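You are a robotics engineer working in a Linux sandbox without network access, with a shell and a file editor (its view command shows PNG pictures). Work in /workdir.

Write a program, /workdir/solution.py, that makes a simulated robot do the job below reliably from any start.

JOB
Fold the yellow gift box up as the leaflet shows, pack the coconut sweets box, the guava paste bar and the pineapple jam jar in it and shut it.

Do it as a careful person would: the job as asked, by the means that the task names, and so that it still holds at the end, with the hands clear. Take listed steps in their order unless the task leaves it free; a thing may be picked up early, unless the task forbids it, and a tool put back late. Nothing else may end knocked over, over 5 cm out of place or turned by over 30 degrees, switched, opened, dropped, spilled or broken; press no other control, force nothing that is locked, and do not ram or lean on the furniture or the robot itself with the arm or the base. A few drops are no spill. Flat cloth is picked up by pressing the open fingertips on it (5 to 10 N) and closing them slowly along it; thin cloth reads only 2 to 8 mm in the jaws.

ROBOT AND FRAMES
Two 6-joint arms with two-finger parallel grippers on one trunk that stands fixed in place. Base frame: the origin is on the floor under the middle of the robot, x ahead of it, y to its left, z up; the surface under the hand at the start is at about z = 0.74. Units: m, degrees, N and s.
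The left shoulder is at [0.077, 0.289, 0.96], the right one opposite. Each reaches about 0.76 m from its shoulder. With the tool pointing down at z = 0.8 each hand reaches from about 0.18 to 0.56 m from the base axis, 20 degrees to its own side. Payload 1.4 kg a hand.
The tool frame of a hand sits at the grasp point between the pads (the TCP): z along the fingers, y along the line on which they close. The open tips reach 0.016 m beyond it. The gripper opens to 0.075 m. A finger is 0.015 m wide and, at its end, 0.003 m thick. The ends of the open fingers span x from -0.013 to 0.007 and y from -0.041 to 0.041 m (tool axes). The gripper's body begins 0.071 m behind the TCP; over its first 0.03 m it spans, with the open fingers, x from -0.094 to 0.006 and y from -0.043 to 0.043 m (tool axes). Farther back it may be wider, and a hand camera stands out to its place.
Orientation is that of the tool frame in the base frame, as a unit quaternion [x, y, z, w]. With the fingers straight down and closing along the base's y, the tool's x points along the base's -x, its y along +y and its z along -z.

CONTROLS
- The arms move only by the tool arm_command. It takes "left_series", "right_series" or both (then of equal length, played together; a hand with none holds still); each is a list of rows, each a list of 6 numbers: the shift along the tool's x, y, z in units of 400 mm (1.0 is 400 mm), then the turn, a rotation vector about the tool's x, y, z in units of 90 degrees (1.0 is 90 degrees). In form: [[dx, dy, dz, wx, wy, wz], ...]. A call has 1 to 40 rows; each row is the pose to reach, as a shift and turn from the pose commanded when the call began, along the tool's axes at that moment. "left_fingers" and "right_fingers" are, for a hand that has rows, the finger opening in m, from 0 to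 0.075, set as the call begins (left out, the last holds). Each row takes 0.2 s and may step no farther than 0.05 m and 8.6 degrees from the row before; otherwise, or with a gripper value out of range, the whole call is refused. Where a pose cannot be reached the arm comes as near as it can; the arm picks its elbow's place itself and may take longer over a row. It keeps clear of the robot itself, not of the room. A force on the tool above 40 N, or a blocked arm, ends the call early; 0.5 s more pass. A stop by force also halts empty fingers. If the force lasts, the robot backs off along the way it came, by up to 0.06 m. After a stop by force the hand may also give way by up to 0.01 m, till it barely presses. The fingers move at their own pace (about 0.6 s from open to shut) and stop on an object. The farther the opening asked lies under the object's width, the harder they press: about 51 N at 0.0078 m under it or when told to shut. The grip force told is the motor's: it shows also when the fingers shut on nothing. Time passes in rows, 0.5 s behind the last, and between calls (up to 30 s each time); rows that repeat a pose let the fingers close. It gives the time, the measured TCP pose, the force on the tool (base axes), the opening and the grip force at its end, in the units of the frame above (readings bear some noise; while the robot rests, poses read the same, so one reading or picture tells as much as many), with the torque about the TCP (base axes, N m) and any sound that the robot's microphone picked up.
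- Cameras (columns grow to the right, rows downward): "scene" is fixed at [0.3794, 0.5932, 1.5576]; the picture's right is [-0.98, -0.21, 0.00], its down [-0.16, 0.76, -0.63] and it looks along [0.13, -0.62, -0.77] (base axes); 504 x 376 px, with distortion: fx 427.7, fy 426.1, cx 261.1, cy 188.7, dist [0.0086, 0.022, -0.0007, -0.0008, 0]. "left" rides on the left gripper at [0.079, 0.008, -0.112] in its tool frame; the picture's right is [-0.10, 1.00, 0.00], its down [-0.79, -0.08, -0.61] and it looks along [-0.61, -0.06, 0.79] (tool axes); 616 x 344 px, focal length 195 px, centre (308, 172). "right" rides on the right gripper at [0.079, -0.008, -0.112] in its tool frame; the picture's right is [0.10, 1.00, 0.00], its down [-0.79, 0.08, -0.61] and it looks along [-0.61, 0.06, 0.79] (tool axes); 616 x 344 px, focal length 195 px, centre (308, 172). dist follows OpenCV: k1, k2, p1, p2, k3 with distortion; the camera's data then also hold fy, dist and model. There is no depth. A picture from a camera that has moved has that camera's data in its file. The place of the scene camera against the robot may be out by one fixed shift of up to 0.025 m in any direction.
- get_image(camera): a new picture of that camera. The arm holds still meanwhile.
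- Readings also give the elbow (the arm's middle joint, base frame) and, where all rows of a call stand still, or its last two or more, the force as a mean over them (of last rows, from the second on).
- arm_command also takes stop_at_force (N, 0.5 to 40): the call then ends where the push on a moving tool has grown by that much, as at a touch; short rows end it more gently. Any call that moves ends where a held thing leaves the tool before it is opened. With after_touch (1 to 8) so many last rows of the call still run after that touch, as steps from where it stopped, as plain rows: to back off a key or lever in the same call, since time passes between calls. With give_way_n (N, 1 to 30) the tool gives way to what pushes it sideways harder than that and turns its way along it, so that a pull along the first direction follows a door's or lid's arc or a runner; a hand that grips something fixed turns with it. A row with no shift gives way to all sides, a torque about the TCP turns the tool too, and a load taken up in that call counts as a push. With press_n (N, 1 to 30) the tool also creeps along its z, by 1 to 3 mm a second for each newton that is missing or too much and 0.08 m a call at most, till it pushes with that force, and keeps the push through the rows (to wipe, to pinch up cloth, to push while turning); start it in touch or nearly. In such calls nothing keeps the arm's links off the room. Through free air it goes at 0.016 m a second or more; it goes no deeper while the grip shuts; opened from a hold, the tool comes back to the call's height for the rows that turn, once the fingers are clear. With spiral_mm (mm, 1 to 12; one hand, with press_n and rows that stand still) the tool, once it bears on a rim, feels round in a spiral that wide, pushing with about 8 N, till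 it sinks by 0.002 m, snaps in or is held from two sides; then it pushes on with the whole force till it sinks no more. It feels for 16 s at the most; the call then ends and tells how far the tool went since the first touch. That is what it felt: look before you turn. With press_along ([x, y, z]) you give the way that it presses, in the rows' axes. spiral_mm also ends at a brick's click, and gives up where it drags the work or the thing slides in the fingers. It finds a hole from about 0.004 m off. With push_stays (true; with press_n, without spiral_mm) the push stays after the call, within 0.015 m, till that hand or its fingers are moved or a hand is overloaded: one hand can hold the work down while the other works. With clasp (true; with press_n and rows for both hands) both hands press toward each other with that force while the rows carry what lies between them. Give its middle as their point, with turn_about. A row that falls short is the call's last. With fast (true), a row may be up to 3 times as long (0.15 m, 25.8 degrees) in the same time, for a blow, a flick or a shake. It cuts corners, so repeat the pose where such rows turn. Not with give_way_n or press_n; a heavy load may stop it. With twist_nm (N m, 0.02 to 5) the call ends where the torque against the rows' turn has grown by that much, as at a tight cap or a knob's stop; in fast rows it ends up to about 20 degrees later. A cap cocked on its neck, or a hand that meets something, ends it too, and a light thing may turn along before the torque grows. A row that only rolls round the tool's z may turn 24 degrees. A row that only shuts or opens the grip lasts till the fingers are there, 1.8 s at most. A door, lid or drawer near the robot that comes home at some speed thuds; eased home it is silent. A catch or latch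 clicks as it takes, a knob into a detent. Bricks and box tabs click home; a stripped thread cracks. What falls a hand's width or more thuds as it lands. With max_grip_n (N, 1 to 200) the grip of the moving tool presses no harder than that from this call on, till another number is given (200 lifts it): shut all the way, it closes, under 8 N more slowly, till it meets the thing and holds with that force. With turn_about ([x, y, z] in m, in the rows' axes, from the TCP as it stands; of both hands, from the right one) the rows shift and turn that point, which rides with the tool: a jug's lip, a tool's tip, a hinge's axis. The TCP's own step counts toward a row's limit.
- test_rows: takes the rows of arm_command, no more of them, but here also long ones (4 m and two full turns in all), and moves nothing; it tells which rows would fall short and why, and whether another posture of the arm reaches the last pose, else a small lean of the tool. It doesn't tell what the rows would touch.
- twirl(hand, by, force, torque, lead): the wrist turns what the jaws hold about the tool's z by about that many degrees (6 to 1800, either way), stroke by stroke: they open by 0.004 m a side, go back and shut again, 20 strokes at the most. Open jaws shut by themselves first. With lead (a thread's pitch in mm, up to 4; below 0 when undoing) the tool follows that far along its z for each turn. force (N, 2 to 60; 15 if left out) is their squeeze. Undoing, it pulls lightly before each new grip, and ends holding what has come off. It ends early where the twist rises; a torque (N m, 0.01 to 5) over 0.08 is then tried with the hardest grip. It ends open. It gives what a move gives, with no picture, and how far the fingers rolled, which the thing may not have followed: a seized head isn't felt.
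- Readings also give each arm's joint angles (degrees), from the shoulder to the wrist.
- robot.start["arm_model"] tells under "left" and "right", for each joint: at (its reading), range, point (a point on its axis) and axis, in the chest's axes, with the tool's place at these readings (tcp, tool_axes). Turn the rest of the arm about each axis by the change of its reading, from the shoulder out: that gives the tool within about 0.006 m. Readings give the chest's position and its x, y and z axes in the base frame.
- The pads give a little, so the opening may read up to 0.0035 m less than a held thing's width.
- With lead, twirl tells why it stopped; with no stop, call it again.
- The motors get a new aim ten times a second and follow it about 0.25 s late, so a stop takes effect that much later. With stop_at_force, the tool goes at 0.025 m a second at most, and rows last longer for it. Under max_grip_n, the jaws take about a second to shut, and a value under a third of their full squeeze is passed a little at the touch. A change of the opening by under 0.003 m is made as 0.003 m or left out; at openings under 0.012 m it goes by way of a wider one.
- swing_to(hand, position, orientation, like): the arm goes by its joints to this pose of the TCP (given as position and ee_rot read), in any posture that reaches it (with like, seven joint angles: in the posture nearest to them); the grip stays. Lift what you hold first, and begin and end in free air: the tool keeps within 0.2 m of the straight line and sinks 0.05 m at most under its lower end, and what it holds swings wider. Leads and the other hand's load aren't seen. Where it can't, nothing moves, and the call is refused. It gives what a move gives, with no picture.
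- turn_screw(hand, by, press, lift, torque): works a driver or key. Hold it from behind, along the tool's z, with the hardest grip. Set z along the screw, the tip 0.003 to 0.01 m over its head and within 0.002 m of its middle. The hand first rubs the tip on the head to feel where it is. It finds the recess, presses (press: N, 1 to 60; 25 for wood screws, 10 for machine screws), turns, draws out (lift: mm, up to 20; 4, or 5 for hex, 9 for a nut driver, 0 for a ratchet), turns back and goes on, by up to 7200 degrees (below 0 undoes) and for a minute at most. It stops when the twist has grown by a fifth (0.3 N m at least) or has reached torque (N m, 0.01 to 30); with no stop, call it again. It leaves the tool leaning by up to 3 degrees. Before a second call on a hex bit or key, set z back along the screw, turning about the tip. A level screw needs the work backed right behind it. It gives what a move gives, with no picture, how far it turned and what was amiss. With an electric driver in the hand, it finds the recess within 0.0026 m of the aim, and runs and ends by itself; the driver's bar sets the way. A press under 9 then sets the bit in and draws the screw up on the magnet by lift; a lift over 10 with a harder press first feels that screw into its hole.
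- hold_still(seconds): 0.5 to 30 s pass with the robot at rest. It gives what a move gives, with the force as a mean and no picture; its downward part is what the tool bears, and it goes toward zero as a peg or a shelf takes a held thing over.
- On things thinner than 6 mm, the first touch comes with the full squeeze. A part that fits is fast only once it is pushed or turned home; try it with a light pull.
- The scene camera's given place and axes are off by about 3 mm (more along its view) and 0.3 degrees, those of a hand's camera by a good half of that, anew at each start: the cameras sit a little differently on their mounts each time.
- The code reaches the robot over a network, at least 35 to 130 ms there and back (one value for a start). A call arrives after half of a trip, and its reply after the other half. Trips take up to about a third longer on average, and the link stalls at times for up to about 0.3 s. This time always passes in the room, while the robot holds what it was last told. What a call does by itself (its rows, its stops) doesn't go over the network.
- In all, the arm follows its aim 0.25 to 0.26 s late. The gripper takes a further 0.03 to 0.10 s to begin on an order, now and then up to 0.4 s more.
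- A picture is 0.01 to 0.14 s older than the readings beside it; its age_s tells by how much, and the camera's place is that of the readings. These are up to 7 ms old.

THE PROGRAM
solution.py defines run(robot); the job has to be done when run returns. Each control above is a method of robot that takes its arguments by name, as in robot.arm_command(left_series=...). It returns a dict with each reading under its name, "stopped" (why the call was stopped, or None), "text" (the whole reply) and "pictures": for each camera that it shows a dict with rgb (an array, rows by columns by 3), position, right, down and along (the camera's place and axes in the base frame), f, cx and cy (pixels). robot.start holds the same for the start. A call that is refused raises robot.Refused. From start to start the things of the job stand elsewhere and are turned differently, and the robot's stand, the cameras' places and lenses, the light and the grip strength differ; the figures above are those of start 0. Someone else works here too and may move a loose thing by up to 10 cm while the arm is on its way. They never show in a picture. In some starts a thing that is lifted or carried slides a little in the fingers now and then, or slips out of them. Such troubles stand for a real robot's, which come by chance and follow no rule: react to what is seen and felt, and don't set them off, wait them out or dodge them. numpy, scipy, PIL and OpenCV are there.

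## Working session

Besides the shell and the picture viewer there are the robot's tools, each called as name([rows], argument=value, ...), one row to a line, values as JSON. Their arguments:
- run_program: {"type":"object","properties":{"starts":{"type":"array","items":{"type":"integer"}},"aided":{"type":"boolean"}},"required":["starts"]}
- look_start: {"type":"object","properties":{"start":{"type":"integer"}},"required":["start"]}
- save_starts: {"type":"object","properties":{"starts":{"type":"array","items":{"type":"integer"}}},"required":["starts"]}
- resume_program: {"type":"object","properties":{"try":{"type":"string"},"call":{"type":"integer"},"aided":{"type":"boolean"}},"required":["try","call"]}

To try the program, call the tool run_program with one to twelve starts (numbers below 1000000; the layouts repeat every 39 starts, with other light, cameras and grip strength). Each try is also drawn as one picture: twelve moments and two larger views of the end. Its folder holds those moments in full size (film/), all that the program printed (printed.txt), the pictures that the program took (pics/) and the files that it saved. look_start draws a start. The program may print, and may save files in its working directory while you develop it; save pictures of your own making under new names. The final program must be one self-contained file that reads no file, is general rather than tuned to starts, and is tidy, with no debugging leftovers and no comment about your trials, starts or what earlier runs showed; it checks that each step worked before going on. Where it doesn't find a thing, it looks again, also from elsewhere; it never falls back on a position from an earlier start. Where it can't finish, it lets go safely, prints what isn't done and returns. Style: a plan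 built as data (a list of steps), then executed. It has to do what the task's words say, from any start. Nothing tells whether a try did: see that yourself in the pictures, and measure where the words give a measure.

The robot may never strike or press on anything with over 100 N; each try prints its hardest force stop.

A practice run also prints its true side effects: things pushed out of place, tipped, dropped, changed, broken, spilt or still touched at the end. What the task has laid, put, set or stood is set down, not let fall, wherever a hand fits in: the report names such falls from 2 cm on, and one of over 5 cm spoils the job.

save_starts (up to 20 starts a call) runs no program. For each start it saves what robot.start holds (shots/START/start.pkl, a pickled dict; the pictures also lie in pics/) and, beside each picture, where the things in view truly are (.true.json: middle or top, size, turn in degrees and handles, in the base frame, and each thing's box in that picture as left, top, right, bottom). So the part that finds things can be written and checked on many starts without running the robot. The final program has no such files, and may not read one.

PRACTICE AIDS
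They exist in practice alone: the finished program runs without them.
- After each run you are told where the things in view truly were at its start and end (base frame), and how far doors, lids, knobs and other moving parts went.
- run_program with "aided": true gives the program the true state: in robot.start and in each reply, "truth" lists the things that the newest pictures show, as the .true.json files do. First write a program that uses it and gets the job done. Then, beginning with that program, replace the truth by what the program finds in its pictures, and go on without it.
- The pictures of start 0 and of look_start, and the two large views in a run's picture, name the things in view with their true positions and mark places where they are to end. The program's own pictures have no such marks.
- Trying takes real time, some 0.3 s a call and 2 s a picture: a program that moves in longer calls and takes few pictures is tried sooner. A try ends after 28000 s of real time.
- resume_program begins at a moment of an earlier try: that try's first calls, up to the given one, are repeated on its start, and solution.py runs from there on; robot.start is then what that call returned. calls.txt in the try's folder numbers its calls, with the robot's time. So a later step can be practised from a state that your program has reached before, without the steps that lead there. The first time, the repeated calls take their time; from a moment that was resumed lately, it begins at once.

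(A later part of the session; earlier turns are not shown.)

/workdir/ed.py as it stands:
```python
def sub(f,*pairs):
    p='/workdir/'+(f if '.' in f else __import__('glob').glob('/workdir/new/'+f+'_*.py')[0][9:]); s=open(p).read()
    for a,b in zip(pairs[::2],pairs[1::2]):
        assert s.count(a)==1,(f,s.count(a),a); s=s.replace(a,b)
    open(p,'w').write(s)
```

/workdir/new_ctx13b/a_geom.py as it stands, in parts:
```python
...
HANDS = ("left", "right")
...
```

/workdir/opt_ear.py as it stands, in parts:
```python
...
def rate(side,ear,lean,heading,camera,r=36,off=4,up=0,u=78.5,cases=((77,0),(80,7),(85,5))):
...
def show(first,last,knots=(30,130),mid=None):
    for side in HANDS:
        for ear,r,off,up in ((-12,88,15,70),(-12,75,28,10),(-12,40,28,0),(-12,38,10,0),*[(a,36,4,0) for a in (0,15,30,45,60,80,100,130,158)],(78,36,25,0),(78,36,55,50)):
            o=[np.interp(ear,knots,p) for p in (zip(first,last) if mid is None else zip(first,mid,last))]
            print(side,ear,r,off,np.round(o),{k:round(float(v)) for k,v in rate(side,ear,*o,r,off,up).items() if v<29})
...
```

```bash
cd /workdir; cat new/i_plan.py; cat new/e_job.py
```

```text
# ------------------------------------------------------------------ the plan

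# A step's action runs with the box at a place; grip brings it there and, if held is set, holds it meanwhile.
# The step is done once its creases stand at least at the given angles.
Step = namedtuple("Step", "text action arguments grip place held creases tries", defaults=((), None, None, True, {}, 3))
HELD_LEFT = dict(grip=FRONT["left"], place=place(435, 212, 5))
HELD_RIGHT = dict(grip=FRONT["right"], place=place(450, 155, 5))
SQUARE = place(400, 30, 0)
PACKING = dict(place=place(410, 110, 32), held=False, tries=6)

PLAN = [
    Step("measure the arms", measure_arms),
    Step("start the front wall's crease", start_front, creases={"front": 28}),
    Step("raise the front wall", raise_front, creases={"front": 40}),
    Step("raise the back wall", raise_back, (), TURNING, place(378, 255, -90), creases={"back": 83}),
    Step("turn the box toward the robot", Job.release, (), TURNING, place(445, 195, -5)),
    Step("fold the right back ear in", fold_flap, ("right back ear",), **HELD_LEFT, creases={"right back ear": 55}),
    Step("fold the right front ear in", fold_flap, ("right front ear",), **HELD_LEFT, creases={"right front ear": 55}),
    Step("fold the left back ear in", fold_flap, ("left back ear",), **HELD_RIGHT, creases={"left back ear": 55}),
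    Step("fold the left front ear in", fold_flap, ("left front ear",), **HELD_RIGHT, creases={"left front ear": 55}),
    Step("raise the left wall", raise_side, ("left",), **HELD_RIGHT, creases={"left outer": 25}),
    Step("lock the left wall", lock_side, ("left",), **HELD_RIGHT),
    Step("raise the right wall", raise_side, ("right",), **HELD_LEFT, creases={"right outer": 25}),
    Step("lock the right wall", lock_side, ("right",), **HELD_LEFT),
    Step("pack the coconut sweets box", pack, (COCONUT,), FRONT["left"], **PACKING),
    Step("pack the guava paste bar", pack, (GUAVA,), SIDE, **PACKING),
    Step("pack the pineapple jam jar", pack, (JAR,), SIDE, **PACKING),
    Step("turn the box back", Job.release, (), SIDE, SQUARE),
    Step("fold the right wing in", fold_flap, ("right wing",), LID["left"], SQUARE, creases={"right wing": 78}),
    Step("fold the left wing in", fold_flap, ("left wing",), LID["right"], SQUARE, creases={"left wing": 78}),
    Step("fold the tuck flap", fold_tuck, (), SIDE, place(430, 120, -10), creases={"tuck": 38}),
    Step("shut the lid", shut_lid, (), SIDE, place(415, 125, 45), False, {"lid": 78, "tuck": 38}),
    Step("press the lid home", press_lid, creases={"lid": 84}),
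]


def prepare(job, step):
    """Bring the box to a step's place, and hold it there or take the hands off."""
    if step.grip and (step.held or np.any(np.greater(gap(job.box, step.place), (25, 8)))):
        job.hold(step.grip, step.place)
    if not step.held:
        job.clear()


def check(job, step):
    """Make sure that the step's creases, as last seen, have turned far enough."""
    for name, least in step.creases.items():
        if job.angle[name] < least:
            raise Trouble(f"the {name} crease stands at only {job.angle[name]:.0f} degrees")


def attempt(job, step):
    """Try a step once, and tell whether it is done. After a trouble, let go and see how far it has come."""
    try:
        prepare(job, step)
        step.action(job, *step.arguments)
        check(job, step)
        return True
    except Trouble as trouble:
        print(f"{step.text}: {trouble}")
    job.withdraw()
    if step.creases:
        with suppress(Trouble):
            job.look(*step.creases)
            check(job, step)
            return True
    return False


def run(robot):
    job = Job(robot)
    for k, step in enumerate(PLAN):
        if not any(attempt(job, step) for _ in range(step.tries)):
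            print("Not done:", "; ".join(step.text for step in PLAN[k:]))
            return
    job.withdraw()
    print("The box is folded, packed and shut.")
# ------------------------------------------------------------------ moving, looking and holding

CAMERAS = ("left", "right", "scene")
PARK = {"left": poke((300, 345, 935), 10, -20, 160), "right": poke((330, -230, 930), 15, 20, 200)}

# A pinch on a panel: where the jaws sit on it; their opening; the way in, from far to near, as (farther out, tilt,
# off, up); the least angle at which the panel is taken; the angle at which it is held; how hard the hand bears down.
Grip = namedtuple("Grip", "hand panel r along slant camera off opening way_in least angle press", defaults=(0, None, 0))
OVER_WALL = ((38, 0, 0, 28), (36, 0, 3, 0))
CLEAR_OF_LID = ((44, 0, 26, 44), *OVER_WALL)
OVER_TUCK = ((78, 25, -30, 0), (70, 18, 6, 0), (33, 8, 4, 0))
FRONT = {h: Grip(h, "front", 25, -58 * s, -30 * s, -s, 0, 38, CLEAR_OF_LID, 70, 88, 3) for h, s in SIGN.items()}
TURNING = Grip("left", "front", 24, 25, 0, 1, 0, 38, OVER_WALL, 64)
SIDE = Grip("left", "left outer", 33, 12, 45, 1, -3.5, 30, CLEAR_OF_LID, press=7)
LID = {h: Grip(h, "lid", 100, 48 * s, 20 * s, s, 0, 66, OVER_TUCK, press=8) for h, s in SIGN.items()}


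class Job:
    """What is known of the box, and the means that all steps share."""

    def __init__(self, robot):
        self.rig = Rig(robot)
        self.box, self.edge = place(450, 100, 0), None
        self.angle = dict.fromkeys(PANELS, 0.0)
        self.loose = set()
        self.grip, self.slack, self.rest = None, np.eye(4), 0.0

    def crease(self, name):
        return self.box @ crease_frame(name, self.angle)

    def move(self, hand, path, opening=None, push=None, **options):
        path = path if isinstance(path, list) else [path]
        openings, pushes = (None if value is None else {hand: value} for value in (opening, push))
        self.rig.move({hand: path}, openings, pushes, **options)

    def check_free(self, hand, what, most):
        """Make sure that a hand keeps up with its goal, to within so many millimetres."""
        if self.rig.arm[hand].lag() > most:
            raise Trouble(f"{what} is caught on its way")

    def stay(self, hand, **options):
        """Change a hand's opening or push where it is."""
        self.move(hand, self.rig.arm[hand].goal, **options)

    def travel(self, hand, goal, opening=None):
        """Go quickly through free air."""
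        self.move(hand, self.rig.arm[hand].route(goal), opening, NO_PUSH, step=40, turn=8, hold=3)

    def park(self, hand):
        if gap(self.rig.arm[hand].goal, PARK[hand])[0] > 1:
            self.travel(hand, PARK[hand])

    def look(self, *changed):
        """Find the box and its loose creases in new pictures. Changed creases may stand at any angle."""
        self.loose.update(changed)
        views = [self.rig.view(camera) for camera in CAMERAS]
        loose = {name: 12 if name in changed else 5 for name in sorted(self.loose - {self.grip and self.grip.panel})}
        fits = []
        for far in (0, 130):
            box, angle = search_box(views, self.box, self.angle, far, 45) if far else self.box, dict(self.angle)
            if changed:
                box = fit_box(views, box, angle, loose)[0]
            for name in changed:
                angle = scan_crease(views, box, angle, name)
            fits.append(fit_box(views, box, angle, loose))
            box, angle, agree, in_sight = max(fits, key=lambda fit: fit[2])
            if agree > max(60, 0.8 * in_sight):
                break
        if agree < max(60, 0.42 * in_sight):
            raise Trouble("the box can't be made out")
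        self.box, self.angle = box, angle
        if self.grip:
            self.slack = inv(self.gripping(self.grip)) @ self.rig.arm[self.grip.hand].goal

    def approach(self, hand, hover, opening):
        """Go to a pose that depends on the box and look from there, until the box is where it was expected."""
        for _ in range(3):
            goal = hover()
            self.travel(hand, goal, opening)
            self.look()
            if gap(goal, hover())[0] < 20:
                return
        raise Trouble("the box doesn't stay in its place")

    def gripping(self, grip, box=None, angle=None, out=0, tilt=0, off=0, up=0):
        """Pose of the hand in a grip, or on its way into it."""
        angle = self.angle[grip.panel] if angle is None else angle
        crease = (self.box if box is None else box) @ crease_frame(grip.panel, self.angle)
        on_panel = jaws(angle, grip.r + out, grip.along, grip.slant, grip.camera, grip.off + off, angle + tilt)
        return shift(z=up) @ crease @ on_panel

    def holding(self, box=None, angle=None):
        """Pose of the holding hand, for the box at a place and the held panel at an angle."""
        return self.gripping(self.grip, box, angle) @ self.slack

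    def shut_on_card(self, hand, force=40):
        self.stay(hand, opening=0, hold=4, max_grip_n=force)
        if self.rig.arm[hand].width > 10:
            self.rig.wait(1.5)
        self.check_card(hand)

    def check_card(self, hand):
        if not 1 < self.rig.arm[hand].width < 14:
            raise Trouble(f"the {hand} hand has no card between its fingers")

    def pinch(self, grip):
        """Take a panel between the fingers."""
        def taken():
            return self.angle[grip.panel] + np.clip(grip.least - self.angle[grip.panel], 0, 0.65 * grip.opening - 10)

        self.approach(grip.hand, lambda: self.gripping(grip, None, taken(), *grip.way_in[0]), grip.opening)
        self.rest, self.angle[grip.panel] = self.angle[grip.panel], taken()
        self.move(grip.hand, [self.gripping(grip, None, None, *offsets) for offsets in grip.way_in[1:]])
        self.move(grip.hand, self.gripping(grip), step=12)
        self.grip, self.slack = grip, np.eye(4)
        self.shut_on_card(grip.hand)

    def bend(self, angle, press=1):
        """Turn the held panel about its crease."""
        angles = np.linspace(self.angle[self.grip.panel], angle, 5)[1:]
        self.move(self.grip.hand, [self.holding(angle=a) for a in angles], push=(0, 0, -press))
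        self.angle[self.grip.panel] = angle

    def carry(self, goal):
        """Slide the held box to a place."""
        for _ in range(3):
            if np.all(np.less(gap(self.box, goal), (12, 5))):
                return
            self.park(OTHER[self.grip.hand])
            path = [self.holding(between(self.box, goal, s)) for s in (0.25, 0.5, 0.75, 1)]
            self.move(self.grip.hand, path, push=NO_PUSH)
            self.check_card(self.grip.hand)
            self.box = goal
            self.look()
        raise Trouble("the box doesn't follow the hand")

    def release(self):
        """Let the held panel spring back, open the hand and take it off."""
        grip = self.grip
        if grip:
            sprung = grip.panel in self.loose
            self.bend(min(self.angle[grip.panel], self.rest + 12 if sprung else 180), 0)
            self.stay(grip.hand, opening=grip.opening, hold=2)
            self.grip = None
            self.move(grip.hand, [self.gripping(grip, None, None, *offsets) for offsets in grip.way_in[::-1]], step=15)
            if sprung:
                self.angle[grip.panel] = self.rest

    def clear(self):
        """Park both hands, the holding one last."""
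        if self.grip:
            self.park(OTHER[self.grip.hand])
            self.release()
        for hand in HANDS:
            self.park(hand)

    def hold(self, grip, goal):
        """Hold the box by a grip at a place."""
        if self.grip is not grip:
            self.clear()
            self.pinch(grip)
        if grip.angle and grip.panel in self.loose:
            self.bend(grip.angle)
        self.carry(goal)
        self.stay(grip.hand, push=(0, 0, -grip.press))

    def withdraw(self):
        """Let go of whatever is held, back both hands off the work and park them."""
        for hand in sorted(HANDS, key=lambda h: bool(self.grip and self.grip.hand == h)):
            arm = self.rig.arm[hand]
            with suppress(Trouble):
                if self.grip and self.grip.hand == hand:
                    self.release()
                elif gap(arm.goal, PARK[hand])[0] > 1:
                    arm.goal = arm.pose()
                    self.stay(hand, opening=max(arm.width + 12, 25) if arm.width > 1 else 0, push=NO_PUSH, hold=3)
                    self.move(hand, shift(z=35) @ arm.goal @ shift(z=-45), step=15)
            with suppress(Trouble):
                self.park(hand)
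        self.grip = None


# ------------------------------------------------------------------ measuring the arms

# Places from which each hand looks at the blank: the fingertips' x, y and z, and their lean, heading and camera side.
SURVEY = {"left": ((330, 230, 920, 30, -40, 70), (350, 150, 880, 60, 40, 120), (550, 60, 870, 25, 30, -110),
                   (430, 140, 920, 60, -20, -100), (460, 110, 910, 50, -100, 180), (330, 260, 890, 65, -80, -80)),
          "right": ((380, -20, 890, 65, -30, -170), (360, -70, 900, 60, -40, -50), (480, 100, 920, 25, 50, -30),
                    (400, 70, 870, 70, 30, 160), (410, -130, 890, 60, 80, -70), (440, 80, 930, 50, 110, 150))}
Sight = namedtuple("Sight", "arm q heading view")


def locate_camera(view, blank):
    """The pose of a picture's camera against the flat blank, or None."""
    expected = view.given
    for start in (expected, blank @ inv(search_box([view], blank, {}, 90, 15)) @ expected):
        view.given = start
        _, _, agree, in_sight = fit_box([view], blank, {}, reaches=(30, 24, 16, 16, 10, 6, 4, 3, 3), doubt=(0.01, 0.01))
        if agree > max(60, 0.85 * in_sight):
            return inv(blank) @ view.T
    return None


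def fit_arms(job, sights, seen, blank):
    """Set the arms' errors and the blank's place from the cameras' poses against it. Gives the misfit."""
    def misses(x):
        job.rig.arm["left"].errors, job.rig.arm["right"].errors = x[3:].reshape(2, -1) * ERROR_SPREAD
        job.box = place(*(planar(blank) + x[:3] * (12, 12, 0.5)))
        offsets = [arm.mount @ inv(arm.camera(q, heading)) @ job.box @ camera @ inv(arm.mount)
                   for (arm, q, heading, _), camera in zip(sights, seen) if camera is not None]
        return np.r_[np.ravel([np.r_[D[:3, 3] / 0.001, rotvec(D) / 0.003] for D in offsets]), x]

    return np.std(misses(least_squares(misses, np.zeros(3 + 2 * len(ERROR_SPREAD)), x_scale="jac", ftol=1e-4).x))


def find_blank(views, near):
    """The blank's place in the clearest view that shows it, and that view."""
    for view in sorted(views, key=lambda view: -np.sum(view.card)):
        blank, _, agree, in_sight = fit_box([view], search_box([view], near, {}, 180, 60), {})
        if agree > max(60, 0.85 * in_sight):
            return blank, view
    raise Trouble("the blank is nowhere to be seen")


def find_table_edge(views):
    """How far ahead (mm) the table begins: the straight step in colour on which most views agree."""
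    xs, steps = np.arange(260, 350), []
    points = np.stack(np.meshgrid(xs / 1000, np.arange(-0.4, 0.5, 0.004), [TABLE]), -1)[:, :, 0]
    for view in views:
        shades, seen = view.shades_at(points)
        shades = shades[np.all(seen & sample(view.bare, view.project(points)[0], 0), 1), :, :3]
        if len(shades) >= 10:
            steps.append(norm(np.median(shades[:, 4:] - shades[:, :-4], 0), axis=1))
    if not steps:
        raise Trouble("the table's edge is hidden")
    return xs[np.argmax(np.sum(np.sqrt(steps), 0)) + 2]


def measure_arms(job):
    """Look at the flat blank from many sides, to learn the errors of the joints and the cameras' places."""
    rig, sights, overviews = job.rig, [], []
    for arm in rig.arm.values():
        arm.errors = np.zeros(len(ERROR_SPREAD))
    rig.move({hand: rig.arm[hand].route(PARK[hand]) for hand in HANDS}, step=40, turn=8, hold=3)
    for hand, arm in rig.arm.items():
        for station in SURVEY[hand]:
            job.travel(hand, poke(station[:3], *station[3:]), 75)
            sights.append(Sight(arm, arm.q, arm.heading, rig.view(hand, (20, 4))))
            overviews.append(rig.view("scene", (15, 0.3)))
        job.park(hand)
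    blank, overview = find_blank(overviews, job.box)
    job.box, seen = blank, [None] * len(sights)
    for _ in range(3):
        for i, (arm, q, heading, view) in enumerate(sights):
            view.given = arm.camera(q, heading)
            seen[i] = locate_camera(view, job.box) if seen[i] is None else seen[i]
        misfit = fit_arms(job, sights, seen, blank)
    for arm in rig.arm.values():
        arm.goal = arm.pose()
    scene = locate_camera(overview, job.box)
    if misfit > 2.5 or sum(camera is None for camera in seen) > 2 or scene is None:
        raise Trouble("the views of the blank disagree")
    rig.scene = job.box @ scene
    for arm, q, heading, view in sights:
        view.T = arm.camera(q, heading)
    job.edge = find_table_edge([overview] + [sight.view for sight in sights])
```

```bash
cd /workdir; nproc; cat > y2.py <<'E'
from opt_ear import *
import itertools
def f(a):
    ear,lean,h,c,r=a
    o=rate('left',ear,lean,h,c,r=r)
    if 'wing' not in o: return (-99,a,o)
    return (min(o['wing'],o['front']+4,o['floor']+4,o['ear']+4,o['reach']+5,o['arm']),a,o)
if __name__=='__main__':
    with Pool() as p:
        for ear in (-12,10,30,50):
            for c in (85,100,115,130,145,160):
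                res=p.map(f,[(ear,l,h,c,36) for l in (50,54,58,62) for h in (55,65,75,85,95,105)])
                b=max(res,key=lambda x:x[0]); print(ear,c,round(b[0]),b[1],{k:round(float(v)) for k,v in b[2].items() if v<29},flush=True)
E
timeout 560 python3 y2.py
```

```text
2
-12 85 13 (-12, 62, 55, 85, 36) {'wing': 14, 'floor': 9}
-12 100 5 (-12, 58, 85, 100, 36) {'reach': 22, 'wing': 5, 'floor': 1}
-12 115 8 (-12, 58, 95, 115, 36) {'reach': 6, 'wing': 8, 'floor': 6}
-12 130 10 (-12, 58, 85, 130, 36) {'wing': 10, 'floor': 8}
-12 145 20 (-12, 58, 85, 145, 36) {'reach': 27, 'wing': 20, 'floor': 18}
-12 160 26 (-12, 58, 75, 160, 36) {'wing': 28, 'floor': 22}
10 85 19 (10, 58, 55, 85, 36) {'wing': 19, 'floor': 23}
10 100 13 (10, 58, 55, 100, 36) {'wing': 13, 'floor': 12}
10 115 10 (10, 58, 65, 115, 36) {'wing': 10, 'floor': 6}
10 130 12 (10, 58, 85, 130, 36) {'wing': 12, 'floor': 11}
10 145 16 (10, 62, 85, 145, 36) {'reach': 26, 'wing': 23, 'floor': 12}
10 160 27 (10, 58, 75, 160, 36) {'wing': 27, 'floor': 25}
30 85 27 (30, 58, 55, 85, 36) {'wing': 27, 'front': 28, 'floor': 24}
30 100 17 (30, 58, 55, 100, 36) {'wing': 18, 'floor': 13}
30 115 12 (30, 58, 55, 115, 36) {'wing': 13, 'floor': 8}
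30 130 10 (30, 58, 85, 130, 36) {'wing': 10, 'floor': 13}
30 145 17 (30, 62, 85, 145, 36) {'reach': 27, 'wing': 20, 'floor': 13}
30 160 24 (30, 58, 75, 160, 36) {'wing': 24, 'floor': 26}
50 85 25 (50, 50, 55, 85, 36) {'wing': 25, 'front': 24}
50 100 23 (50, 54, 55, 100, 36) {'wing': 23, 'front': 25, 'floor': 26}
50 115 12 (50, 58, 55, 115, 36) {'wing': 18, 'front': 20, 'floor': 8}
50 130 11 (50, 58, 55, 130, 36) {'wing': 16, 'front': 22, 'floor': 7}
50 145 14 (50, 62, 85, 145, 36) {'reach': 27, 'wing': 14, 'floor': 14}
50 160 22 (50, 62, 75, 160, 36) {'reach': 26, 'wing': 23, 'floor': 18}
```

```bash
cd /workdir; cat > y3.py <<'E'
from opt_ear import *
def f(a):
    lean,h,c=a; out=[]
    for side in HANDS:
      for ear,r,off,up in ((-12,88,15,70),(-12,75,24,10),(-12,40,24,0),(-12,38,10,0),(0,36,4,0)):
        o=rate(side,ear,lean,h,c,r,off,up)
        if 'wing' not in o: return (-99,a,o)
        out.append((min(o['wing'],o['front']+4,o['floor']+4,o['ear']+8,o['reach']+10,o['arm'],o['wall'],o['trunk']),side,r,off,o))
    w=min(out,key=lambda x:x[0]); return (w[0],a,w[1:4],w[4])
if __name__=='__main__':
    with Pool() as p:
        res=p.map(f,[(l,h,c) for l in (54,58,62,66) for h in (35,45,55,65) for c in (55,65,75,85)])
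    for b in sorted(res,key=lambda x:-x[0])[:14]: print(round(b[0]),b[1],b[2],{k:round(float(v)) for k,v in b[3].items() if v<29} if len(b)>3 else '')
E
timeout 560 python3 y3.py
```

```text
11 (62, 55, 65) ('left', 40, 24) {'reach': 15, 'wing': 11, 'front': 26, 'ear': 21, 'floor': 10}
9 (62, 45, 75) ('left', 40, 24) {'reach': 29, 'wing': 9, 'front': 27, 'ear': 20, 'floor': 10}
9 (66, 55, 65) ('right', 40, 24) {'wing': 16, 'front': 22, 'ear': 21, 'floor': 5}
9 (66, 45, 75) ('left', 40, 24) {'wing': 13, 'front': 22, 'ear': 21, 'floor': 5}
9 (66, 55, 75) ('right', 40, 24) {'wing': 12, 'ear': 21, 'floor': 5}
8 (66, 45, 85) ('left', 40, 24) {'wing': 8, 'front': 28, 'ear': 21, 'floor': 5}
8 (66, 35, 85) ('right', 40, 24) {'wing': 8, 'front': 19, 'ear': 20, 'floor': 5}
8 (58, 45, 65) ('right', 36, 4) {'wing': 26, 'front': 4, 'floor': 21}
7 (58, 55, 65) ('left', 40, 24) {'reach': 13, 'wing': 7, 'front': 28, 'ear': 21, 'floor': 16}
6 (62, 55, 75) ('left', 40, 24) {'reach': 25, 'wing': 6, 'ear': 21, 'floor': 13}
6 (58, 35, 75) ('left', 40, 24) {'reach': 28, 'wing': 6, 'front': 18, 'ear': 20, 'floor': 14}
5 (62, 35, 85) ('left', 40, 24) {'wing': 5, 'front': 20, 'ear': 20, 'floor': 10}
5 (62, 45, 85) ('left', 40, 24) {'wing': 5, 'front': 26, 'ear': 20, 'floor': 13}
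5 (62, 35, 75) ('left', 36, 4) {'reach': 24, 'wing': 24, 'front': 1, 'floor': 15}
```

```bash
cd /workdir; cat > y2.py <<'E'
from opt_ear import *
import itertools
def f(a):
    ear,lean,h,c,r=a
    o=rate('left',ear,lean,h,c,r=r,cases=((77,0),(82,7)))
    if 'wing' not in o: return (-99,a,o)
    return (min(o['wing'],o['front']+4,o['floor']+4,o['ear']+4,o['reach']+5,o['arm']),a,o)
if __name__=='__main__':
    with Pool() as p:
        for ear in (40,60,80,100):
            for c in (100,112,124,136,148,160):
                res=p.map(f,[(ear,l,h,c,36) for l in (50,54,58,62) for h in (45,55,65,75,85)])
                b=max(res,key=lambda x:x[0]); print(ear,c,round(b[0]),b[1],{k:round(float(v)) for k,v in b[2].items() if v<29},flush=True)
E
timeout 560 python3 y2.py
```

```text
40 100 27 (40, 54, 45, 100, 36) {'wing': 27, 'front': 23}
40 112 20 (40, 54, 45, 112, 36) {'wing': 20, 'front': 21, 'floor': 25}
40 124 16 (40, 54, 45, 124, 36) {'wing': 16, 'front': 20, 'floor': 21}
40 136 13 (40, 54, 45, 136, 36) {'wing': 13, 'front': 22, 'floor': 20}
40 148 19 (40, 62, 85, 148, 36) {'reach': 27, 'wing': 19, 'floor': 17}
40 160 24 (40, 62, 85, 160, 36) {'reach': 27, 'wing': 27, 'floor': 20}
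60 100 25 (60, 50, 55, 100, 36) {'wing': 25, 'front': 23}
60 112 19 (60, 50, 45, 112, 36) {'wing': 22, 'front': 15}
60 124 17 (60, 54, 45, 124, 36) {'wing': 17, 'front': 14, 'floor': 22}
60 136 14 (60, 54, 45, 136, 36) {'wing': 14, 'front': 17, 'floor': 21}
60 148 16 (60, 54, 45, 148, 36) {'wing': 16, 'front': 24, 'floor': 20}
60 160 19 (60, 62, 75, 160, 36) {'reach': 26, 'wing': 19, 'floor': 20}
80 100 22 (80, 54, 65, 100, 36) {'wing': 22, 'front': 21, 'floor': 24}
80 112 18 (80, 54, 55, 112, 36) {'wing': 20, 'front': 14, 'floor': 24}
80 124 14 (80, 58, 55, 124, 36) {'wing': 14, 'front': 15, 'floor': 10}
80 136 14 (80, 58, 45, 136, 36) {'wing': 21, 'front': 12, 'floor': 10}
80 148 14 (80, 58, 55, 148, 36) {'wing': 14, 'front': 25, 'floor': 10}
80 160 15 (80, 58, 45, 160, 36) {'wing': 21, 'front': 27, 'floor': 11}
100 100 21 (100, 54, 65, 100, 36) {'wing': 23, 'front': 17, 'floor': 24}
100 112 16 (100, 50, 55, 112, 36) {'wing': 16, 'front': 13}
100 124 15 (100, 50, 45, 124, 36) {'wing': 15, 'front': 14}
100 136 14 (100, 58, 45, 136, 36) {'wing': 15, 'front': 12, 'floor': 10}
100 148 13 (100, 58, 45, 148, 36) {'wing': 14, 'front': 15, 'floor': 9}
100 160 14 (100, 58, 45, 160, 36) {'wing': 14, 'front': 26, 'floor': 11}
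```

```bash
cd /workdir; cat > y4.py <<'E'
from opt_ear import *
import itertools,pickle
E_=(-12,0,15,30,45,60,80,100,130,158); L=(50,53,56,59,62); H=(45,55,65,75,85); C=(88,100,112,124,136,148,160)
def f(a):
    ear,lean,h,c=a
    o=rate('left',ear,lean,h,c,cases=((77,0),(82,7)))
    if 'wing' not in o: return (-99,-99)
    return (o['wing'],min(o['front']+4,o['floor']+4,o['ear']+4,o['reach']+5,o['arm']))
if __name__=='__main__':
    with Pool() as p: res=np.array(p.map(f,list(itertools.product(E_,L,H,C)),20)).reshape(len(E_),len(L),len(H),len(C),2)
    pickle.dump(res,open('y4.pkl','wb'))
    m=res.min(-1)
    for i,e in enumerate(E_):
        print('ear',e,'camera',C)
        for k,h in enumerate(H): print('  h',h,' '.join('%3d(%d)'%(m[i,:,k,j].max(),L[m[i,:,k,j].argmax()]) for j in range(len(C))))
E
timeout 570 python3 y4.py
```

```text
ear -12 camera (88, 100, 112, 124, 136, 148, 160)
  h 45  16(62)   9(59)   5(59)   3(59)   3(59)   1(59)   4(59)
  h 55  10(59)   6(59)   4(59)   3(59)   1(59)   3(59)  12(56)
  h 65   7(59)   4(59)   3(59)   1(59)   3(59)  10(56)  19(56)
  h 75   5(59)   3(59)   2(59)   3(56)   9(56)  14(59)  24(56)
  h 85   3(59)   2(59)   3(56)   7(56)  12(59)  22(59)  26(56)
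ear 0 camera (88, 100, 112, 124, 136, 148, 160)
  h 45  21(62)  16(59)  10(59)   6(59)   4(59)   3(59)   6(56)
  h 55  16(59)  11(59)   6(59)   5(59)   3(59)   7(56)  14(56)
  h 65  12(59)   7(59)   5(59)   3(56)   7(56)  11(56)  20(56)
  h 75   7(59)   5(59)   4(56)   6(56)   8(59)  16(59)  25(59)
  h 85   5(59)   4(56)   3(59)   7(59)  15(59)  22(59)  27(56)
ear 15 camera (88, 100, 112, 124, 136, 148, 160)
  h 45  24(59)  20(59)  13(56)   9(56)  10(56)  10(56)  13(56)
  h 55  22(59)  13(59)   8(56)   9(56)   9(56)  11(56)  14(56)
  h 65  15(59)  11(56)   8(56)   8(56)   7(56)  11(59)  20(56)
  h 75   9(59)   7(59)   6(56)   6(59)  10(59)  18(59)  27(59)
  h 85   7(59)   6(59)   5(59)   9(59)  15(59)  18(62)  25(59)
ear 30 camera (88, 100, 112, 124, 136, 148, 160)
  h 45  27(53)  25(56)  17(56)  15(56)  15(56)  15(56)  13(56)
  h 55  25(56)  18(56)  15(56)  12(56)  13(56)  12(56)  15(56)
  h 65  16(56)  12(56)   9(56)  10(56)   9(56)  13(59)  21(59)
  h 75  11(59)   8(59)   7(56)   7(59)  12(59)  16(59)  26(59)
  h 85   8(59)   7(59)   7(59)   9(59)  12(59)  20(62)  25(59)
ear 45 camera (88, 100, 112, 124, 136, 148, 160)
  h 45  25(50)  27(50)  21(56)  19(56)  17(56)  17(56)  17(56)
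  h 55  29(56)  24(56)  16(56)  13(56)  14(56)  14(56)  15(59)
  h 65  21(56)  12(56)  10(56)  10(56)  10(56)  14(59)  18(59)
  h 75  12(59)   9(59)   8(59)   8(59)  10(59)  13(59)  23(62)
  h 85   9(59)   6(59)   7(59)   5(59)  11(62)  18(62)  23(62)
ear 60 camera (88, 100, 112, 124, 136, 148, 160)
  h 45  19(50)  20(50)  18(50)  17(56)  17(56)  17(56)  19(56)
  h 55  27(50)  25(53)  17(56)  15(56)  13(56)  14(56)  16(59)
  h 65  24(56)  17(56)  10(59)   8(59)  10(59)  13(59)  15(62)
  h 75  14(56)  10(59)   6(59)   8(59)   7(59)  13(62)  19(62)
  h 85   4(59)   2(59)   1(59)   4(62)   7(62)  12(62)  17(62)
ear 80 camera (88, 100, 112, 124, 136, 148, 160)
  h 45  13(50)  14(50)  14(50)  14(53)  17(56)  16(56)  17(56)
  h 55  21(50)  19(50)  18(53)  11(59)   9(59)  11(59)  15(59)
  h 65  25(56)  22(56)   8(59)   8(59)   8(59)   7(59)  12(62)
  h 75  16(56)   8(59)   2(59)   1(62)   5(62)   4(62)   8(62)
  h 85   5(59)   0(62)  -1(62)  -1(62)  -1(62)   1(62)   6(62)
ear 100 camera (88, 100, 112, 124, 136, 148, 160)
  h 45  10(50)  10(50)  11(50)  14(50)  11(56)  10(56)  12(59)
  h 55  18(50)  16(50)  16(50)  11(59)   7(59)   7(59)   8(62)
  h 65  23(53)  21(53)   9(59)   0(62)   1(62)   4(62)   3(62)
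  h 75  15(56)   9(59)  -3(62)  -1(62)  -1(62)  -2(62)  -1(62)
  h 85   5(59)  -7(62)  -8(62)  -7(62)  -8(62)  -7(62)  -3(62)
ear 130 camera (88, 100, 112, 124, 136, 148, 160)
  h 45  12(50)  13(50)  14(50)  13(53)  10(59)   2(59)   3(59)
  h 55  20(50)  17(50)  15(56)   6(59)  -1(62)   0(62)   0(62)
  h 65  18(59)  17(56)   3(59)  -6(62)  -8(62)  -6(62)  -7(62)
  h 75   9(59)   3(59)  -1(53)  -9(50) -14(62) -14(62) -14(62)
  h 85  -1(62)  -2(56)  -9(50)  -9(50) -10(50)  -5(50) -14(62)
ear 158 camera (88, 100, 112, 124, 136, 148, 160)
  h 45  20(50)  19(50)  15(53)   9(59)   0(62)  -4(62)  -4(62)
  h 55  17(59)  15(56)   9(59)  -1(62)  -4(53)  -8(53)  -8(56)
  h 65   7(62)   6(59)  -1(59)  -4(56) -12(56) -13(50)  -9(50)
  h 75  -1(62)  -6(59)  -4(59)  -7(56) -13(53)  -6(56)  -4(53)
  h 85  -5(62)  -3(62)  -7(59)  -8(59)  -5(59)  -7(56)  -5(50)
```

```bash
cd /workdir; cat > y1.py <<'E'
from opt_ear import *
show((57,76,157),(53,55,92),(10,45,85),(56,47,148))
E
python3 y1.py; cat new/d_arm.py; grep -n "def poke" -A12 new/a_geom.py
```

```text
left -12 88 15 [ 57.  76. 157.] {'reach': 22}
left -12 75 28 [ 57.  76. 157.] {'floor': 26}
left -12 40 28 [ 57.  76. 157.] {'wing': 27, 'ear': 22, 'floor': 18}
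left -12 38 10 [ 57.  76. 157.] {'wing': 26, 'floor': 22}
left 0 36 4 [ 57.  76. 157.] {'wing': 24, 'floor': 25}
left 15 36 4 [ 57.  72. 156.] {'wing': 20, 'floor': 23}
left 30 36 4 [ 56.  59. 152.] {'wing': 13, 'floor': 15}
left 45 36 4 [ 56.  47. 148.] {'wing': 16, 'front': 26, 'floor': 12}
left 60 36 4 [ 55.  50. 127.] {'wing': 14, 'front': 17, 'floor': 18}
left 80 36 4 [53. 54. 99.] {'front': 12}
left 100 36 4 [53. 55. 92.] {'front': 10}
left 130 36 4 [53. 55. 92.] {'wing': 25, 'front': 12}
left 158 36 4 [53. 55. 92.] {'wing': 12, 'front': 20, 'ear': 26}
left 78 36 25 [ 54.  54. 102.] {'wing': 28, 'front': 21, 'floor': 27}
left 78 36 55 [ 54.  54. 102.] {}
right -12 88 15 [ 57.  76. 157.] {}
right -12 75 28 [ 57.  76. 157.] {'floor': 26}
right -12 40 28 [ 57.  76. 157.] {'wing': 25, 'ear': 22, 'floor': 18}
right -12 38 10 [ 57.  76. 157.] {'wing': 24, 'floor': 22}
right 0 36 4 [ 57.  76. 157.] {'wing': 23, 'floor': 25}
right 15 36 4 [ 57.  72. 156.] {'wing': 20, 'floor': 23}
right 30 36 4 [ 56.  59. 152.] {'wing': 13, 'floor': 15}
right 45 36 4 [ 56.  47. 148.] {'wing': 16, 'front': 26, 'floor': 12}
right 60 36 4 [ 55.  50. 127.] {'wing': 14, 'front': 17, 'floor': 18}
right 80 36 4 [53. 54. 99.] {'front': 12}
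right 100 36 4 [53. 55. 92.] {'front': 10}
right 130 36 4 [53. 55. 92.] {'wing': 25, 'front': 12}
right 158 36 4 [53. 55. 92.] {'wing': 12, 'front': 20, 'ear': 26}
right 78 36 25 [ 54.  54. 102.] {'wing': 29, 'front': 21, 'floor': 27}
right 78 36 55 [ 54.  54. 102.] {}
# ------------------------------------------------------------------ the arms

# For each joint that moves: its reading's index, its friction as an angle, its stiffness (N m per radian) and its play.
JOINTS = [0, 1, 3, 4, 5, 6]
FRICTION = np.radians([0.31, 1.2, 0.85, 0.70, 0.74, 0.68])
STIFFNESS = np.array([80.0, 80.0, 80.0, 11.0, 10.0, 10.0])
PLAY = np.radians([0.18, 0.0, 0.0, 0.0, 0.06, 0.08])
# How large an arm's errors may be: six joint offsets, two sags, the camera's shift and turn, the shoulder's shift.
ERROR_SPREAD = np.r_[np.radians([0.7, 1, 1, 2, 2, 2, 0.7, 0.5]), [0.002] * 3, [0.003] * 3, [0.004] * 3]
TIP = np.array([0.0, 0.0, 0.016])
NO_PUSH = (0, 0, 0)
CUBE = np.array([(x, y, z) for x in (-1, 1) for y in (-1, 1) for z in (-1, 1)])
FINGER = np.array([(x, y, z) for z, back, thick in ((17, -7, 4), (-52, -80, 24))
                   for x in (back, 8) for y in (-2, thick)])


class Arm:
    """One arm's kinematics, with the errors of its joints, its camera's mount and its shoulder's place."""

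    def __init__(self, start, hand):
        model = start["arm_model"][hand]
        chest = pose(start["chest position"], np.array(start["chest axes"]).T)
        self.hand = hand
        self.q0 = np.radians(model["at"])[JOINTS]
        self.limits = np.radians(model["range"])[JOINTS]
        self.points = apply(chest, np.array(model["point"])[JOINTS])
        self.axes = unit(np.array(model["axis"])[JOINTS] @ chest[:3, :3].T)
        self.home = chest @ pose(model["tcp"], Rotation.from_matrix(np.array(model["tool_axes"]).T).as_matrix())
        self.errors, self.heading, self.push = np.zeros(len(ERROR_SPREAD)), np.zeros(6), np.zeros(3)
        self.read(start)
        self.command, self.goal = self.chain(self.q)[0], self.pose()
        self.mount = inv(self.command) @ camera_pose(start["pictures"][hand])

    def chain(self, q):
        """The tool's pose, and each joint's place and axis."""
        R, t = np.eye(3), np.zeros(3)
        points, axes = np.empty((6, 3)), np.empty((6, 3))
        for i in range(6):
            points[i], axes[i] = R @ self.points[i] + t, R @ self.axes[i]
            R = R @ spin(self.axes[i] * (q[i] - self.q0[i]))
            t = points[i] - R @ self.points[i]
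        return pose(t, R) @ self.home, points, axes

    def solve(self, goal, q):
        """Joint angles for a pose, and how many degrees they keep from their limits (negative: out of reach)."""
        q = np.array(q, float)
        for _ in range(40):
            T, points, axes = self.chain(q)
            miss = np.r_[goal[:3, 3] - T[:3, 3], rotvec(goal[:3, :3] @ T[:3, :3].T)]
            if np.abs(miss).max() < 3e-5:
                q = (q - self.limits.mean(1) + np.pi) % (2 * np.pi) - np.pi + self.limits.mean(1)
                return q, self.leeway(q)
            J = np.vstack([np.cross(axes, T[:3, 3] - points).T, axes.T])
            dq = np.linalg.solve(J.T @ J + 1e-5 * np.eye(6), J.T @ miss)
            q += dq * min(1.0, 0.3 / np.abs(dq).max())
        return q, -180

    def leeway(self, q):
        """How many degrees the joints keep from their limits, and the elbow from being straight."""
        return np.degrees(min(*(q - self.limits[:, 0]), *(self.limits[:, 1] - q), q[2] - np.radians(12)))

    def read(self, reply):
        T = pose(reply[self.hand + "_position"], Rotation.from_quat(reply[self.hand + "_ee_rot"]).as_matrix())
        self.q = self.solve(T, np.radians(reply[self.hand + "_joint angles"])[JOINTS])[0]
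        self.width = 1000 * reply[self.hand + "_gripper_width"]

    def bias(self, q, heading):
        """How far the links stand from the motors' readings: offsets, play and the wrist's sag."""
        T, points, axes = self.chain(q)
        load = np.sum(np.cross(apply(T, (-0.04, 0, -0.1)) - points[3:5], (0, 0, -9.0)) * axes[3:5], axis=1)
        return self.errors[:6] - PLAY * heading + np.r_[0, 0, 0, (self.errors[6:8] + (0.008, 0)) * load, 0]

    def links(self):
        return self.q + self.bias(self.q, self.heading)

    def pose(self, links=None):
        """The tool's true pose."""
        return pose(self.errors[14:]) @ self.chain(self.links() if links is None else links)[0]

    def lag(self):
        """How far (mm) the tool has stayed behind its goal."""
        return gap(self.pose(), self.goal)[0]

    def reach(self, goal, links):
        """The links' angles for a true pose, and their leeway. Rather than overstretch, the arm stops short."""
        for short in range(0, 31, 3):
            inward = short / 1000 * unit(self.points[1] - goal[:3, 3])
            found, leeway = self.solve(pose(inward - self.errors[14:]) @ goal, links)
            if leeway > -90 and found[2] > np.radians(35):
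                break
        return found, min(leeway, 15 - short) if short else leeway

    def camera(self, q, heading):
        """The hand camera's true pose, for joint readings and the ways in which the joints last turned."""
        return self.pose(q + self.bias(q, heading)) @ self.mount @ twist(self.errors[8:14])

    def hulls(self):
        """Sets of points whose convex hulls cover the arm."""
        T = self.pose()
        joints = [*self.chain(self.links())[1][1:], apply(T, (-0.044, 0, -0.11))]
        links = [np.r_[a + 0.04 * CUBE, b + 0.04 * CUBE] for a, b in zip(joints, joints[1:])]
        hand = [(FINGER + (0, self.width / 2, 0)) * (1, s, 1) for s in (1, -1)] + [CUBE * (53, 44, 16) - (46, 0, 70)]
        return links + [apply(T, part / 1000) for part in hand]

    def commands(self, goals, pushes):
        """Commanded poses that make the tool follow true poses, and push, despite the joints' friction and give."""
        q, heading, links, commands = self.q.copy(), self.heading.copy(), self.links(), []
        for goal, push in zip(goals, pushes):
            links, leeway = self.reach(goal, links)
            wanted = links - self.bias(links - self.errors[:6], heading)
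            moving = np.abs(wanted - q) > np.radians(0.1)
            heading, q = np.where(moving, np.sign(wanted - q), heading), np.where(moving, wanted, q)
            _, points, axes = self.chain(q)
            torques = np.sum(np.cross(apply(goal, TIP) - points, push) * axes, axis=1)
            target = q + FRICTION * heading + torques / STIFFNESS
            if leeway < -90 or self.leeway(target) < -4:
                raise Trouble(f"the {self.hand} arm can't reach {np.round(goal[:3, 3], 3)}")
            commands.append(self.chain(np.clip(target, self.limits[:, 0] + 0.01, self.limits[:, 1] - 0.01))[0])
        return commands, heading

    def route(self, goal):
        """Poses that lead from where the tool is to a goal, with all joints turning evenly."""
        self.goal, links = self.pose(), self.links()
        end = max((self.reach(goal, q) for q in (links, self.q0)), key=lambda found: found[1])[0]
        return [self.pose(links + s * (end - links)) for s in np.linspace(0, 1, 7)[1:-1]] + [goal]


def in_step(paths, step, turn):
    """Cut the hands' paths, which have equally many poses, into steps of limited length (mm) and turn."""
    cut = {hand: [] for hand in paths}
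    for i in range(1, min(map(len, paths.values()))):
        count = int(np.max([np.divide(gap(*path[i - 1:i + 1]), (step, turn)) for path in paths.values()])) + 1
        for hand, path in paths.items():
            cut[hand] += [between(path[i - 1], path[i], (k + 1) / count) for k in range(count)]
    return cut


class Rig:
    """Both arms, the cameras and the link to the robot."""

    def __init__(self, robot):
        self.robot, self.reply, self.clicks = robot, robot.start, 0
        self.arm = {hand: Arm(robot.start, hand) for hand in HANDS}
        self.scene = camera_pose(robot.start["pictures"]["scene"])

    def call(self, control, **arguments):
        try:
            self.reply = getattr(self.robot, control)(**arguments)
        except self.robot.Refused as refusal:
            raise Trouble(f"the robot refused: {refusal}") from None
        self.clicks += self.reply["text"].count("click")
        for arm in self.arm.values():
            arm.read(self.reply)

    def wait(self, seconds):
        self.call("hold_still", seconds=seconds)

    def view(self, camera, doubt=(1.5, 0.25)):
        picture = self.robot.get_image(camera=camera)["pictures"][camera]
        arm = self.arm.get(camera)
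        T = arm.camera(arm.q, arm.heading) if arm else self.scene
        hulls = [hull for other in self.arm.values() for hull in other.hulls()[5 * (other is arm):]]
        return View(picture, T, doubt, hulls)

    def move(self, paths, openings=None, pushes=None, step=25, turn=5, hold=1, load=0, **options):
        """Take the hands through true poses together, setting their openings (mm) and pushes (N) on the way.

        Load is the least opening at which a carried thing counts as still held."""
        count = max(map(len, paths.values()))
        goals = in_step({h: [self.arm[h].goal] + p + p[-1:] * (count - len(p)) for h, p in paths.items()}, step, turn)
        pushes = {hand: np.array((pushes or {}).get(hand, self.arm[hand].push), float) for hand in paths}
        options.update({hand + "_fingers": float(np.clip(mm, 0, 75)) / 1000 for hand, mm in (openings or {}).items()})
        for _ in range(4):
            if self.follow(goals, pushes, hold, options):
                return
            stopped = self.reply["stopped"] or "out of reach"
            self.resync(paths)
            if "left the tool" not in stopped or any(self.arm[hand].width < load - 1 for hand in paths):
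                break
            misses = [[gap(self.arm[hand].goal, T) for T in path] for hand, path in goals.items()]
            goals = {hand: path[np.argmin(np.sum(misses, (0, 2))):] for hand, path in goals.items()}
        raise Trouble(f"the move was stopped: {stopped}")

    def follow(self, goals, pushes, hold, options):
        """Send the rows for the hands' goals, and tell whether all of them were played."""
        plans = {hand: self.arm[hand].commands(path, np.linspace(self.arm[hand].push, pushes[hand], len(path) + 1)[1:])
                 for hand, path in goals.items()}
        rows = in_step({hand: [self.arm[hand].command] + plan[0] + plan[0][-1:] * hold
                        for hand, plan in plans.items()}, 48, 8.3)
        for hand in goals:
            arm = self.arm[hand]
            arm.goal, arm.heading, arm.push = goals[hand][-1], plans[hand][1], pushes[hand]
        while all(rows.values()):
            steps = {hand: [inv(self.arm[hand].command) @ T for T in part[:40]] for hand, part in rows.items()}
            count = min(next((i for i, D in enumerate(part) if norm(rotvec(D)) > 2.7), len(part))
                        for part in steps.values())
            series = {hand + "_series": [np.r_[D[:3, 3] / 0.4, rotvec(D) / (np.pi / 2)].tolist() for D in part[:count]]
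                      for hand, part in steps.items()}
            self.call("arm_command", **series, **options)
            if self.reply["stopped"] or "out of reach" in self.reply["text"]:
                return False
            for hand, part in rows.items():
                self.arm[hand].command, rows[hand] = part[count - 1], part[count:]
        return True

    def resync(self, moved):
        """Rows count from the commanded poses, which a stop leaves uncertain: set them to where the hands are."""
        for hand, arm in self.arm.items():
            arm.command, arm.push, now = arm.chain(arm.q)[0], np.zeros(3), self.reply
            if hand in moved:
                with suppress(Trouble):
                    self.call("swing_to", hand=hand, position=now[hand + "_position"],
                              orientation=now[hand + "_ee_rot"], like=now[hand + "_joint angles"])
                arm.goal = arm.pose()


99:def poke(at, lean, heading, camera):
100-    """Hand pose with the fingers leaning toward one heading and the camera standing out toward another."""
101-    R = rot("z", heading) @ rot("y", -lean)
102-    return aim(at, R @ (0, 0, -1), R @ rot("z", camera - heading) @ (1, 0, 0))
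103-
104-
105-def polar(r, angle, along=0.0, off=0.0):
106-    """Point in a crease's frame, on a flap that stands at an angle; off is toward the flap's outer face."""
107-    return r * way(angle) + off * way(angle - 90) + (0, along, 0)
108-
109-
110-def jaws(angle, r, along, slant=0.0, camera=1, off=0.0, tilt=None, side=0.0):
111-    """Hand pose in a crease's frame: the fingers lie in the flap's plane, or at tilt, and point at the crease."""
```

```bash
cd /workdir; cat > y5.py <<'E'
from ed import sub
sub('f','''# push; and the hand's lean, heading and camera side, at first and at last.
SWEEPS = {"front ear": (-78.5, (36, 36, 36), 0, (44, 95, 100), (42, 105, 100)),
          "back ear": (78.5, (36, 36, 36), 0, (53, 78, 135), (52, 55, 105)),
          "wing": (169.5, (30, 26, 35), 3.4, (60, 85, 100), (62, 55, 70))}
''','''# push; and, for some angles of the flap, the hand's lean, heading and camera side.
SWEEPS = {"front ear": (-78.5, (36, 36, 36), 0, {30: (44, 95, 100), 130: (42, 105, 100)}),
          "back ear": (78.5, (36, 36, 36), 0, {10: (57, 76, 157), 45: (56, 47, 148), 85: (53, 55, 92)}),
          "wing": (169.5, (30, 26, 35), 3.4, {30: (60, 85, 100), 130: (62, 55, 70)})}
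''','''    u, radii, force, first, last = SWEEPS[kind]
''','''    u, radii, force, stances = SWEEPS[kind]
''','''(np.interp(angle, (30, 130), pair) for pair in zip(first, last))''','''(np.interp(angle, list(stances), values) for values in zip(*stances.values()))''')
E
python3 y5.py; python3 ndry.py "(5,8)" | tail -30; ./nmk "last=10,run='105_start249',first=7,attempts=1"
```

```text
5 fold the right back ear in  rows 130 states 204
      box right 8 ('body', 'right wing') sweep_flap:159<<genexpr>:173<fold_flap:173 242
      table right 14  sweep_flap:159<<genexpr>:173<fold_flap:173 240
6 fold the right front ear in  rows 50 states 251
      box right -4 ('body', 'lid') sweep_flap:159<<genexpr>:173<fold_flap:173 265
7 fold the left back ear in  rows 160 states 271
      box left 7 ('body', 'left wing') sweep_flap:159<<genexpr>:173<fold_flap:173 319
      table left 14  sweep_flap:159<<genexpr>:173<fold_flap:173 317
8 fold the left front ear in  rows 50 states 328
      box left -4 ('body', 'lid') sweep_flap:159<<genexpr>:173<fold_flap:173 342
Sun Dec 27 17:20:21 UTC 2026
resume 105_start249 224
```

resume_program(try="105_start249", call=224, aided=true)

```text
start 249: the program ran to its end; ended at 499 s after 96 calls; force stops 0; side effects: sweets box front is still touched; picture: runs/109_start249/film.png
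truly, at the start (base frame, m): yellow gift box middle [0.451, 0.163, 0.741], turned -60.0 degrees; coconut sweets box middle [0.578, -0.219, 0.765], turned -98.0 degrees; yellow gift box inside top [0.455, 0.165, 0.743], turned -60.0 degrees; guava paste bar middle [0.494, -0.202, 0.762], turned -98.0 degrees; pineapple jam jar middle [0.414, -0.186, 0.769], turned -101.0 degrees; yellow gift box front wall middle [0.38, 0.123, 0.741], turned to 0.0 degrees (shut 90.0, open 0.0); yellow gift box left front ear middle [0.322, 0.227, 0.741], turned to -0.0 degrees (shut 90.0, open 0.0); yellow gift box left outer wall middle [0.389, 0.271, 0.741], turned to -0.0 degrees (shut 90.0, open 0.0); yellow gift box left wall top middle [0.375, 0.296, 0.741], turned to 0.0 degrees (shut 90.0, open 0.0); yellow gift box left inner wall middle [0.361, 0.32, 0.741], turned to 0.0 degrees (shut 90.0, open 0.0); yellow gift box right front ear middle [0.441, 0.02, 0.741], turned to -0.0 degrees (shut 90.0, open 0.0); sweets board middle [0.494, -0.202, 0.745], turned -101.0 degrees; yellow gift box left back ear middle [0.461, 0.307, 0.741], turned to 0.0 degrees (shut 90.0, open 0.0); yellow gift box back wall middle [0.522, 0.204, 0.741], turned to -0.0 degrees (shut 90.0, open 0.0); yellow gift box right outer wall middle [0.513, 0.056, 0.741], turned to -0.0 degrees (shut 90.0, open 0.0); yellow gift box right wall top middle [0.527, 0.031, 0.741], turned to 0.0 degrees (shut 90.0, open 0.0)
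truly, at the end (base frame, m): yellow gift box middle [0.464, 0.158, 0.741], turned -86.0 degrees; coconut sweets box middle [0.578, -0.219, 0.765], turned -98.0 degrees; yellow gift box inside top [0.468, 0.158, 0.743], turned -86.0 degrees; yellow gift box right front ear middle [0.437, 0.062, 0.767], turned to 91.1 degrees (shut 90.0, open 0.0); yellow gift box left wall top middle [0.458, 0.253, 0.793], turned to 80.1 degrees (shut 90.0, open 0.0); yellow gift box front wall middle [0.406, 0.154, 0.767], turned to 86.8 degrees (shut 90.0, open 0.0); yellow gift box left front ear middle [0.424, 0.251, 0.767], turned to 89.5 degrees (shut 90.0, open 0.0); yellow gift box left lid wing middle [0.512, 0.267, 0.849], turned to 1.4 degrees (shut 90.0, open 0.0); yellow gift box left inner wall middle [0.458, 0.249, 0.769], turned to 99.0 degrees (shut 90.0, open 0.0); yellow gift box left outer wall middle [0.457, 0.256, 0.767], turned to 89.5 degrees (shut 90.0, open 0.0); yellow gift box right outer wall middle [0.472, 0.034, 0.742], turned to 0.8 degrees (shut 90.0, open 0.0); yellow gift box right back ear middle [0.503, 0.065, 0.767], turned to 87.9 degrees (shut 90.0, open 0.0); yellow gift box left back ear middle [0.49, 0.255, 0.767], turned to 89.5 degrees (shut 90.0, open 0.0); yellow gift box lid middle [0.519, 0.162, 0.847], turned to 5.1 degrees (shut 90.0, open 0.0); yellow gift box right inner wall middle [0.476, -0.023, 0.743], turned to 0.6 degrees (shut 90.0, open 0.0); yellow gift box back wall middle [0.521, 0.162, 0.767], turned to 88.0 degrees (shut 90.0, open 0.0)
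truly, parts that move: yellow gift box front wall turns from 90 (shut) to 0 (open) degrees: 0 at the start, 0 to 86.8 on the way, 86.8 at the end; yellow gift box left front ear turns from 90 (shut) to 0 (open) degrees: -0 at the start, -0 to 159.9 on the way, 89.5 at the end; yellow gift box left outer wall turns from 90 (shut) to 0 (open) degrees: -0 at the start, -0 to 90.6 on the way, 89.5 at the end; yellow gift box left wall top turns from 90 (shut) to 0 (open) degrees: 0 at the start, 0 to 99.3 on the way, 80.1 at the end; yellow gift box left inner wall turns from 90 (shut) to 0 (open) degrees: 0 at the start, 0 to 107.2 on the way, 99 at the end; yellow gift box right front ear turns from 90 (shut) to 0 (open) degrees: -0 at the start, -0 to 91.4 on the way, 91.1 at the end; yellow gift box left back ear turns from 90 (shut) to 0 (open) degrees: 0 at the start, -13.5 to 149.3 on the way, 89.5 at the end; yellow gift box back wall turns from 90 (shut) to 0 (open) degrees: -0 at the start, -0 to 89.1 on the way, 88 at the end
```

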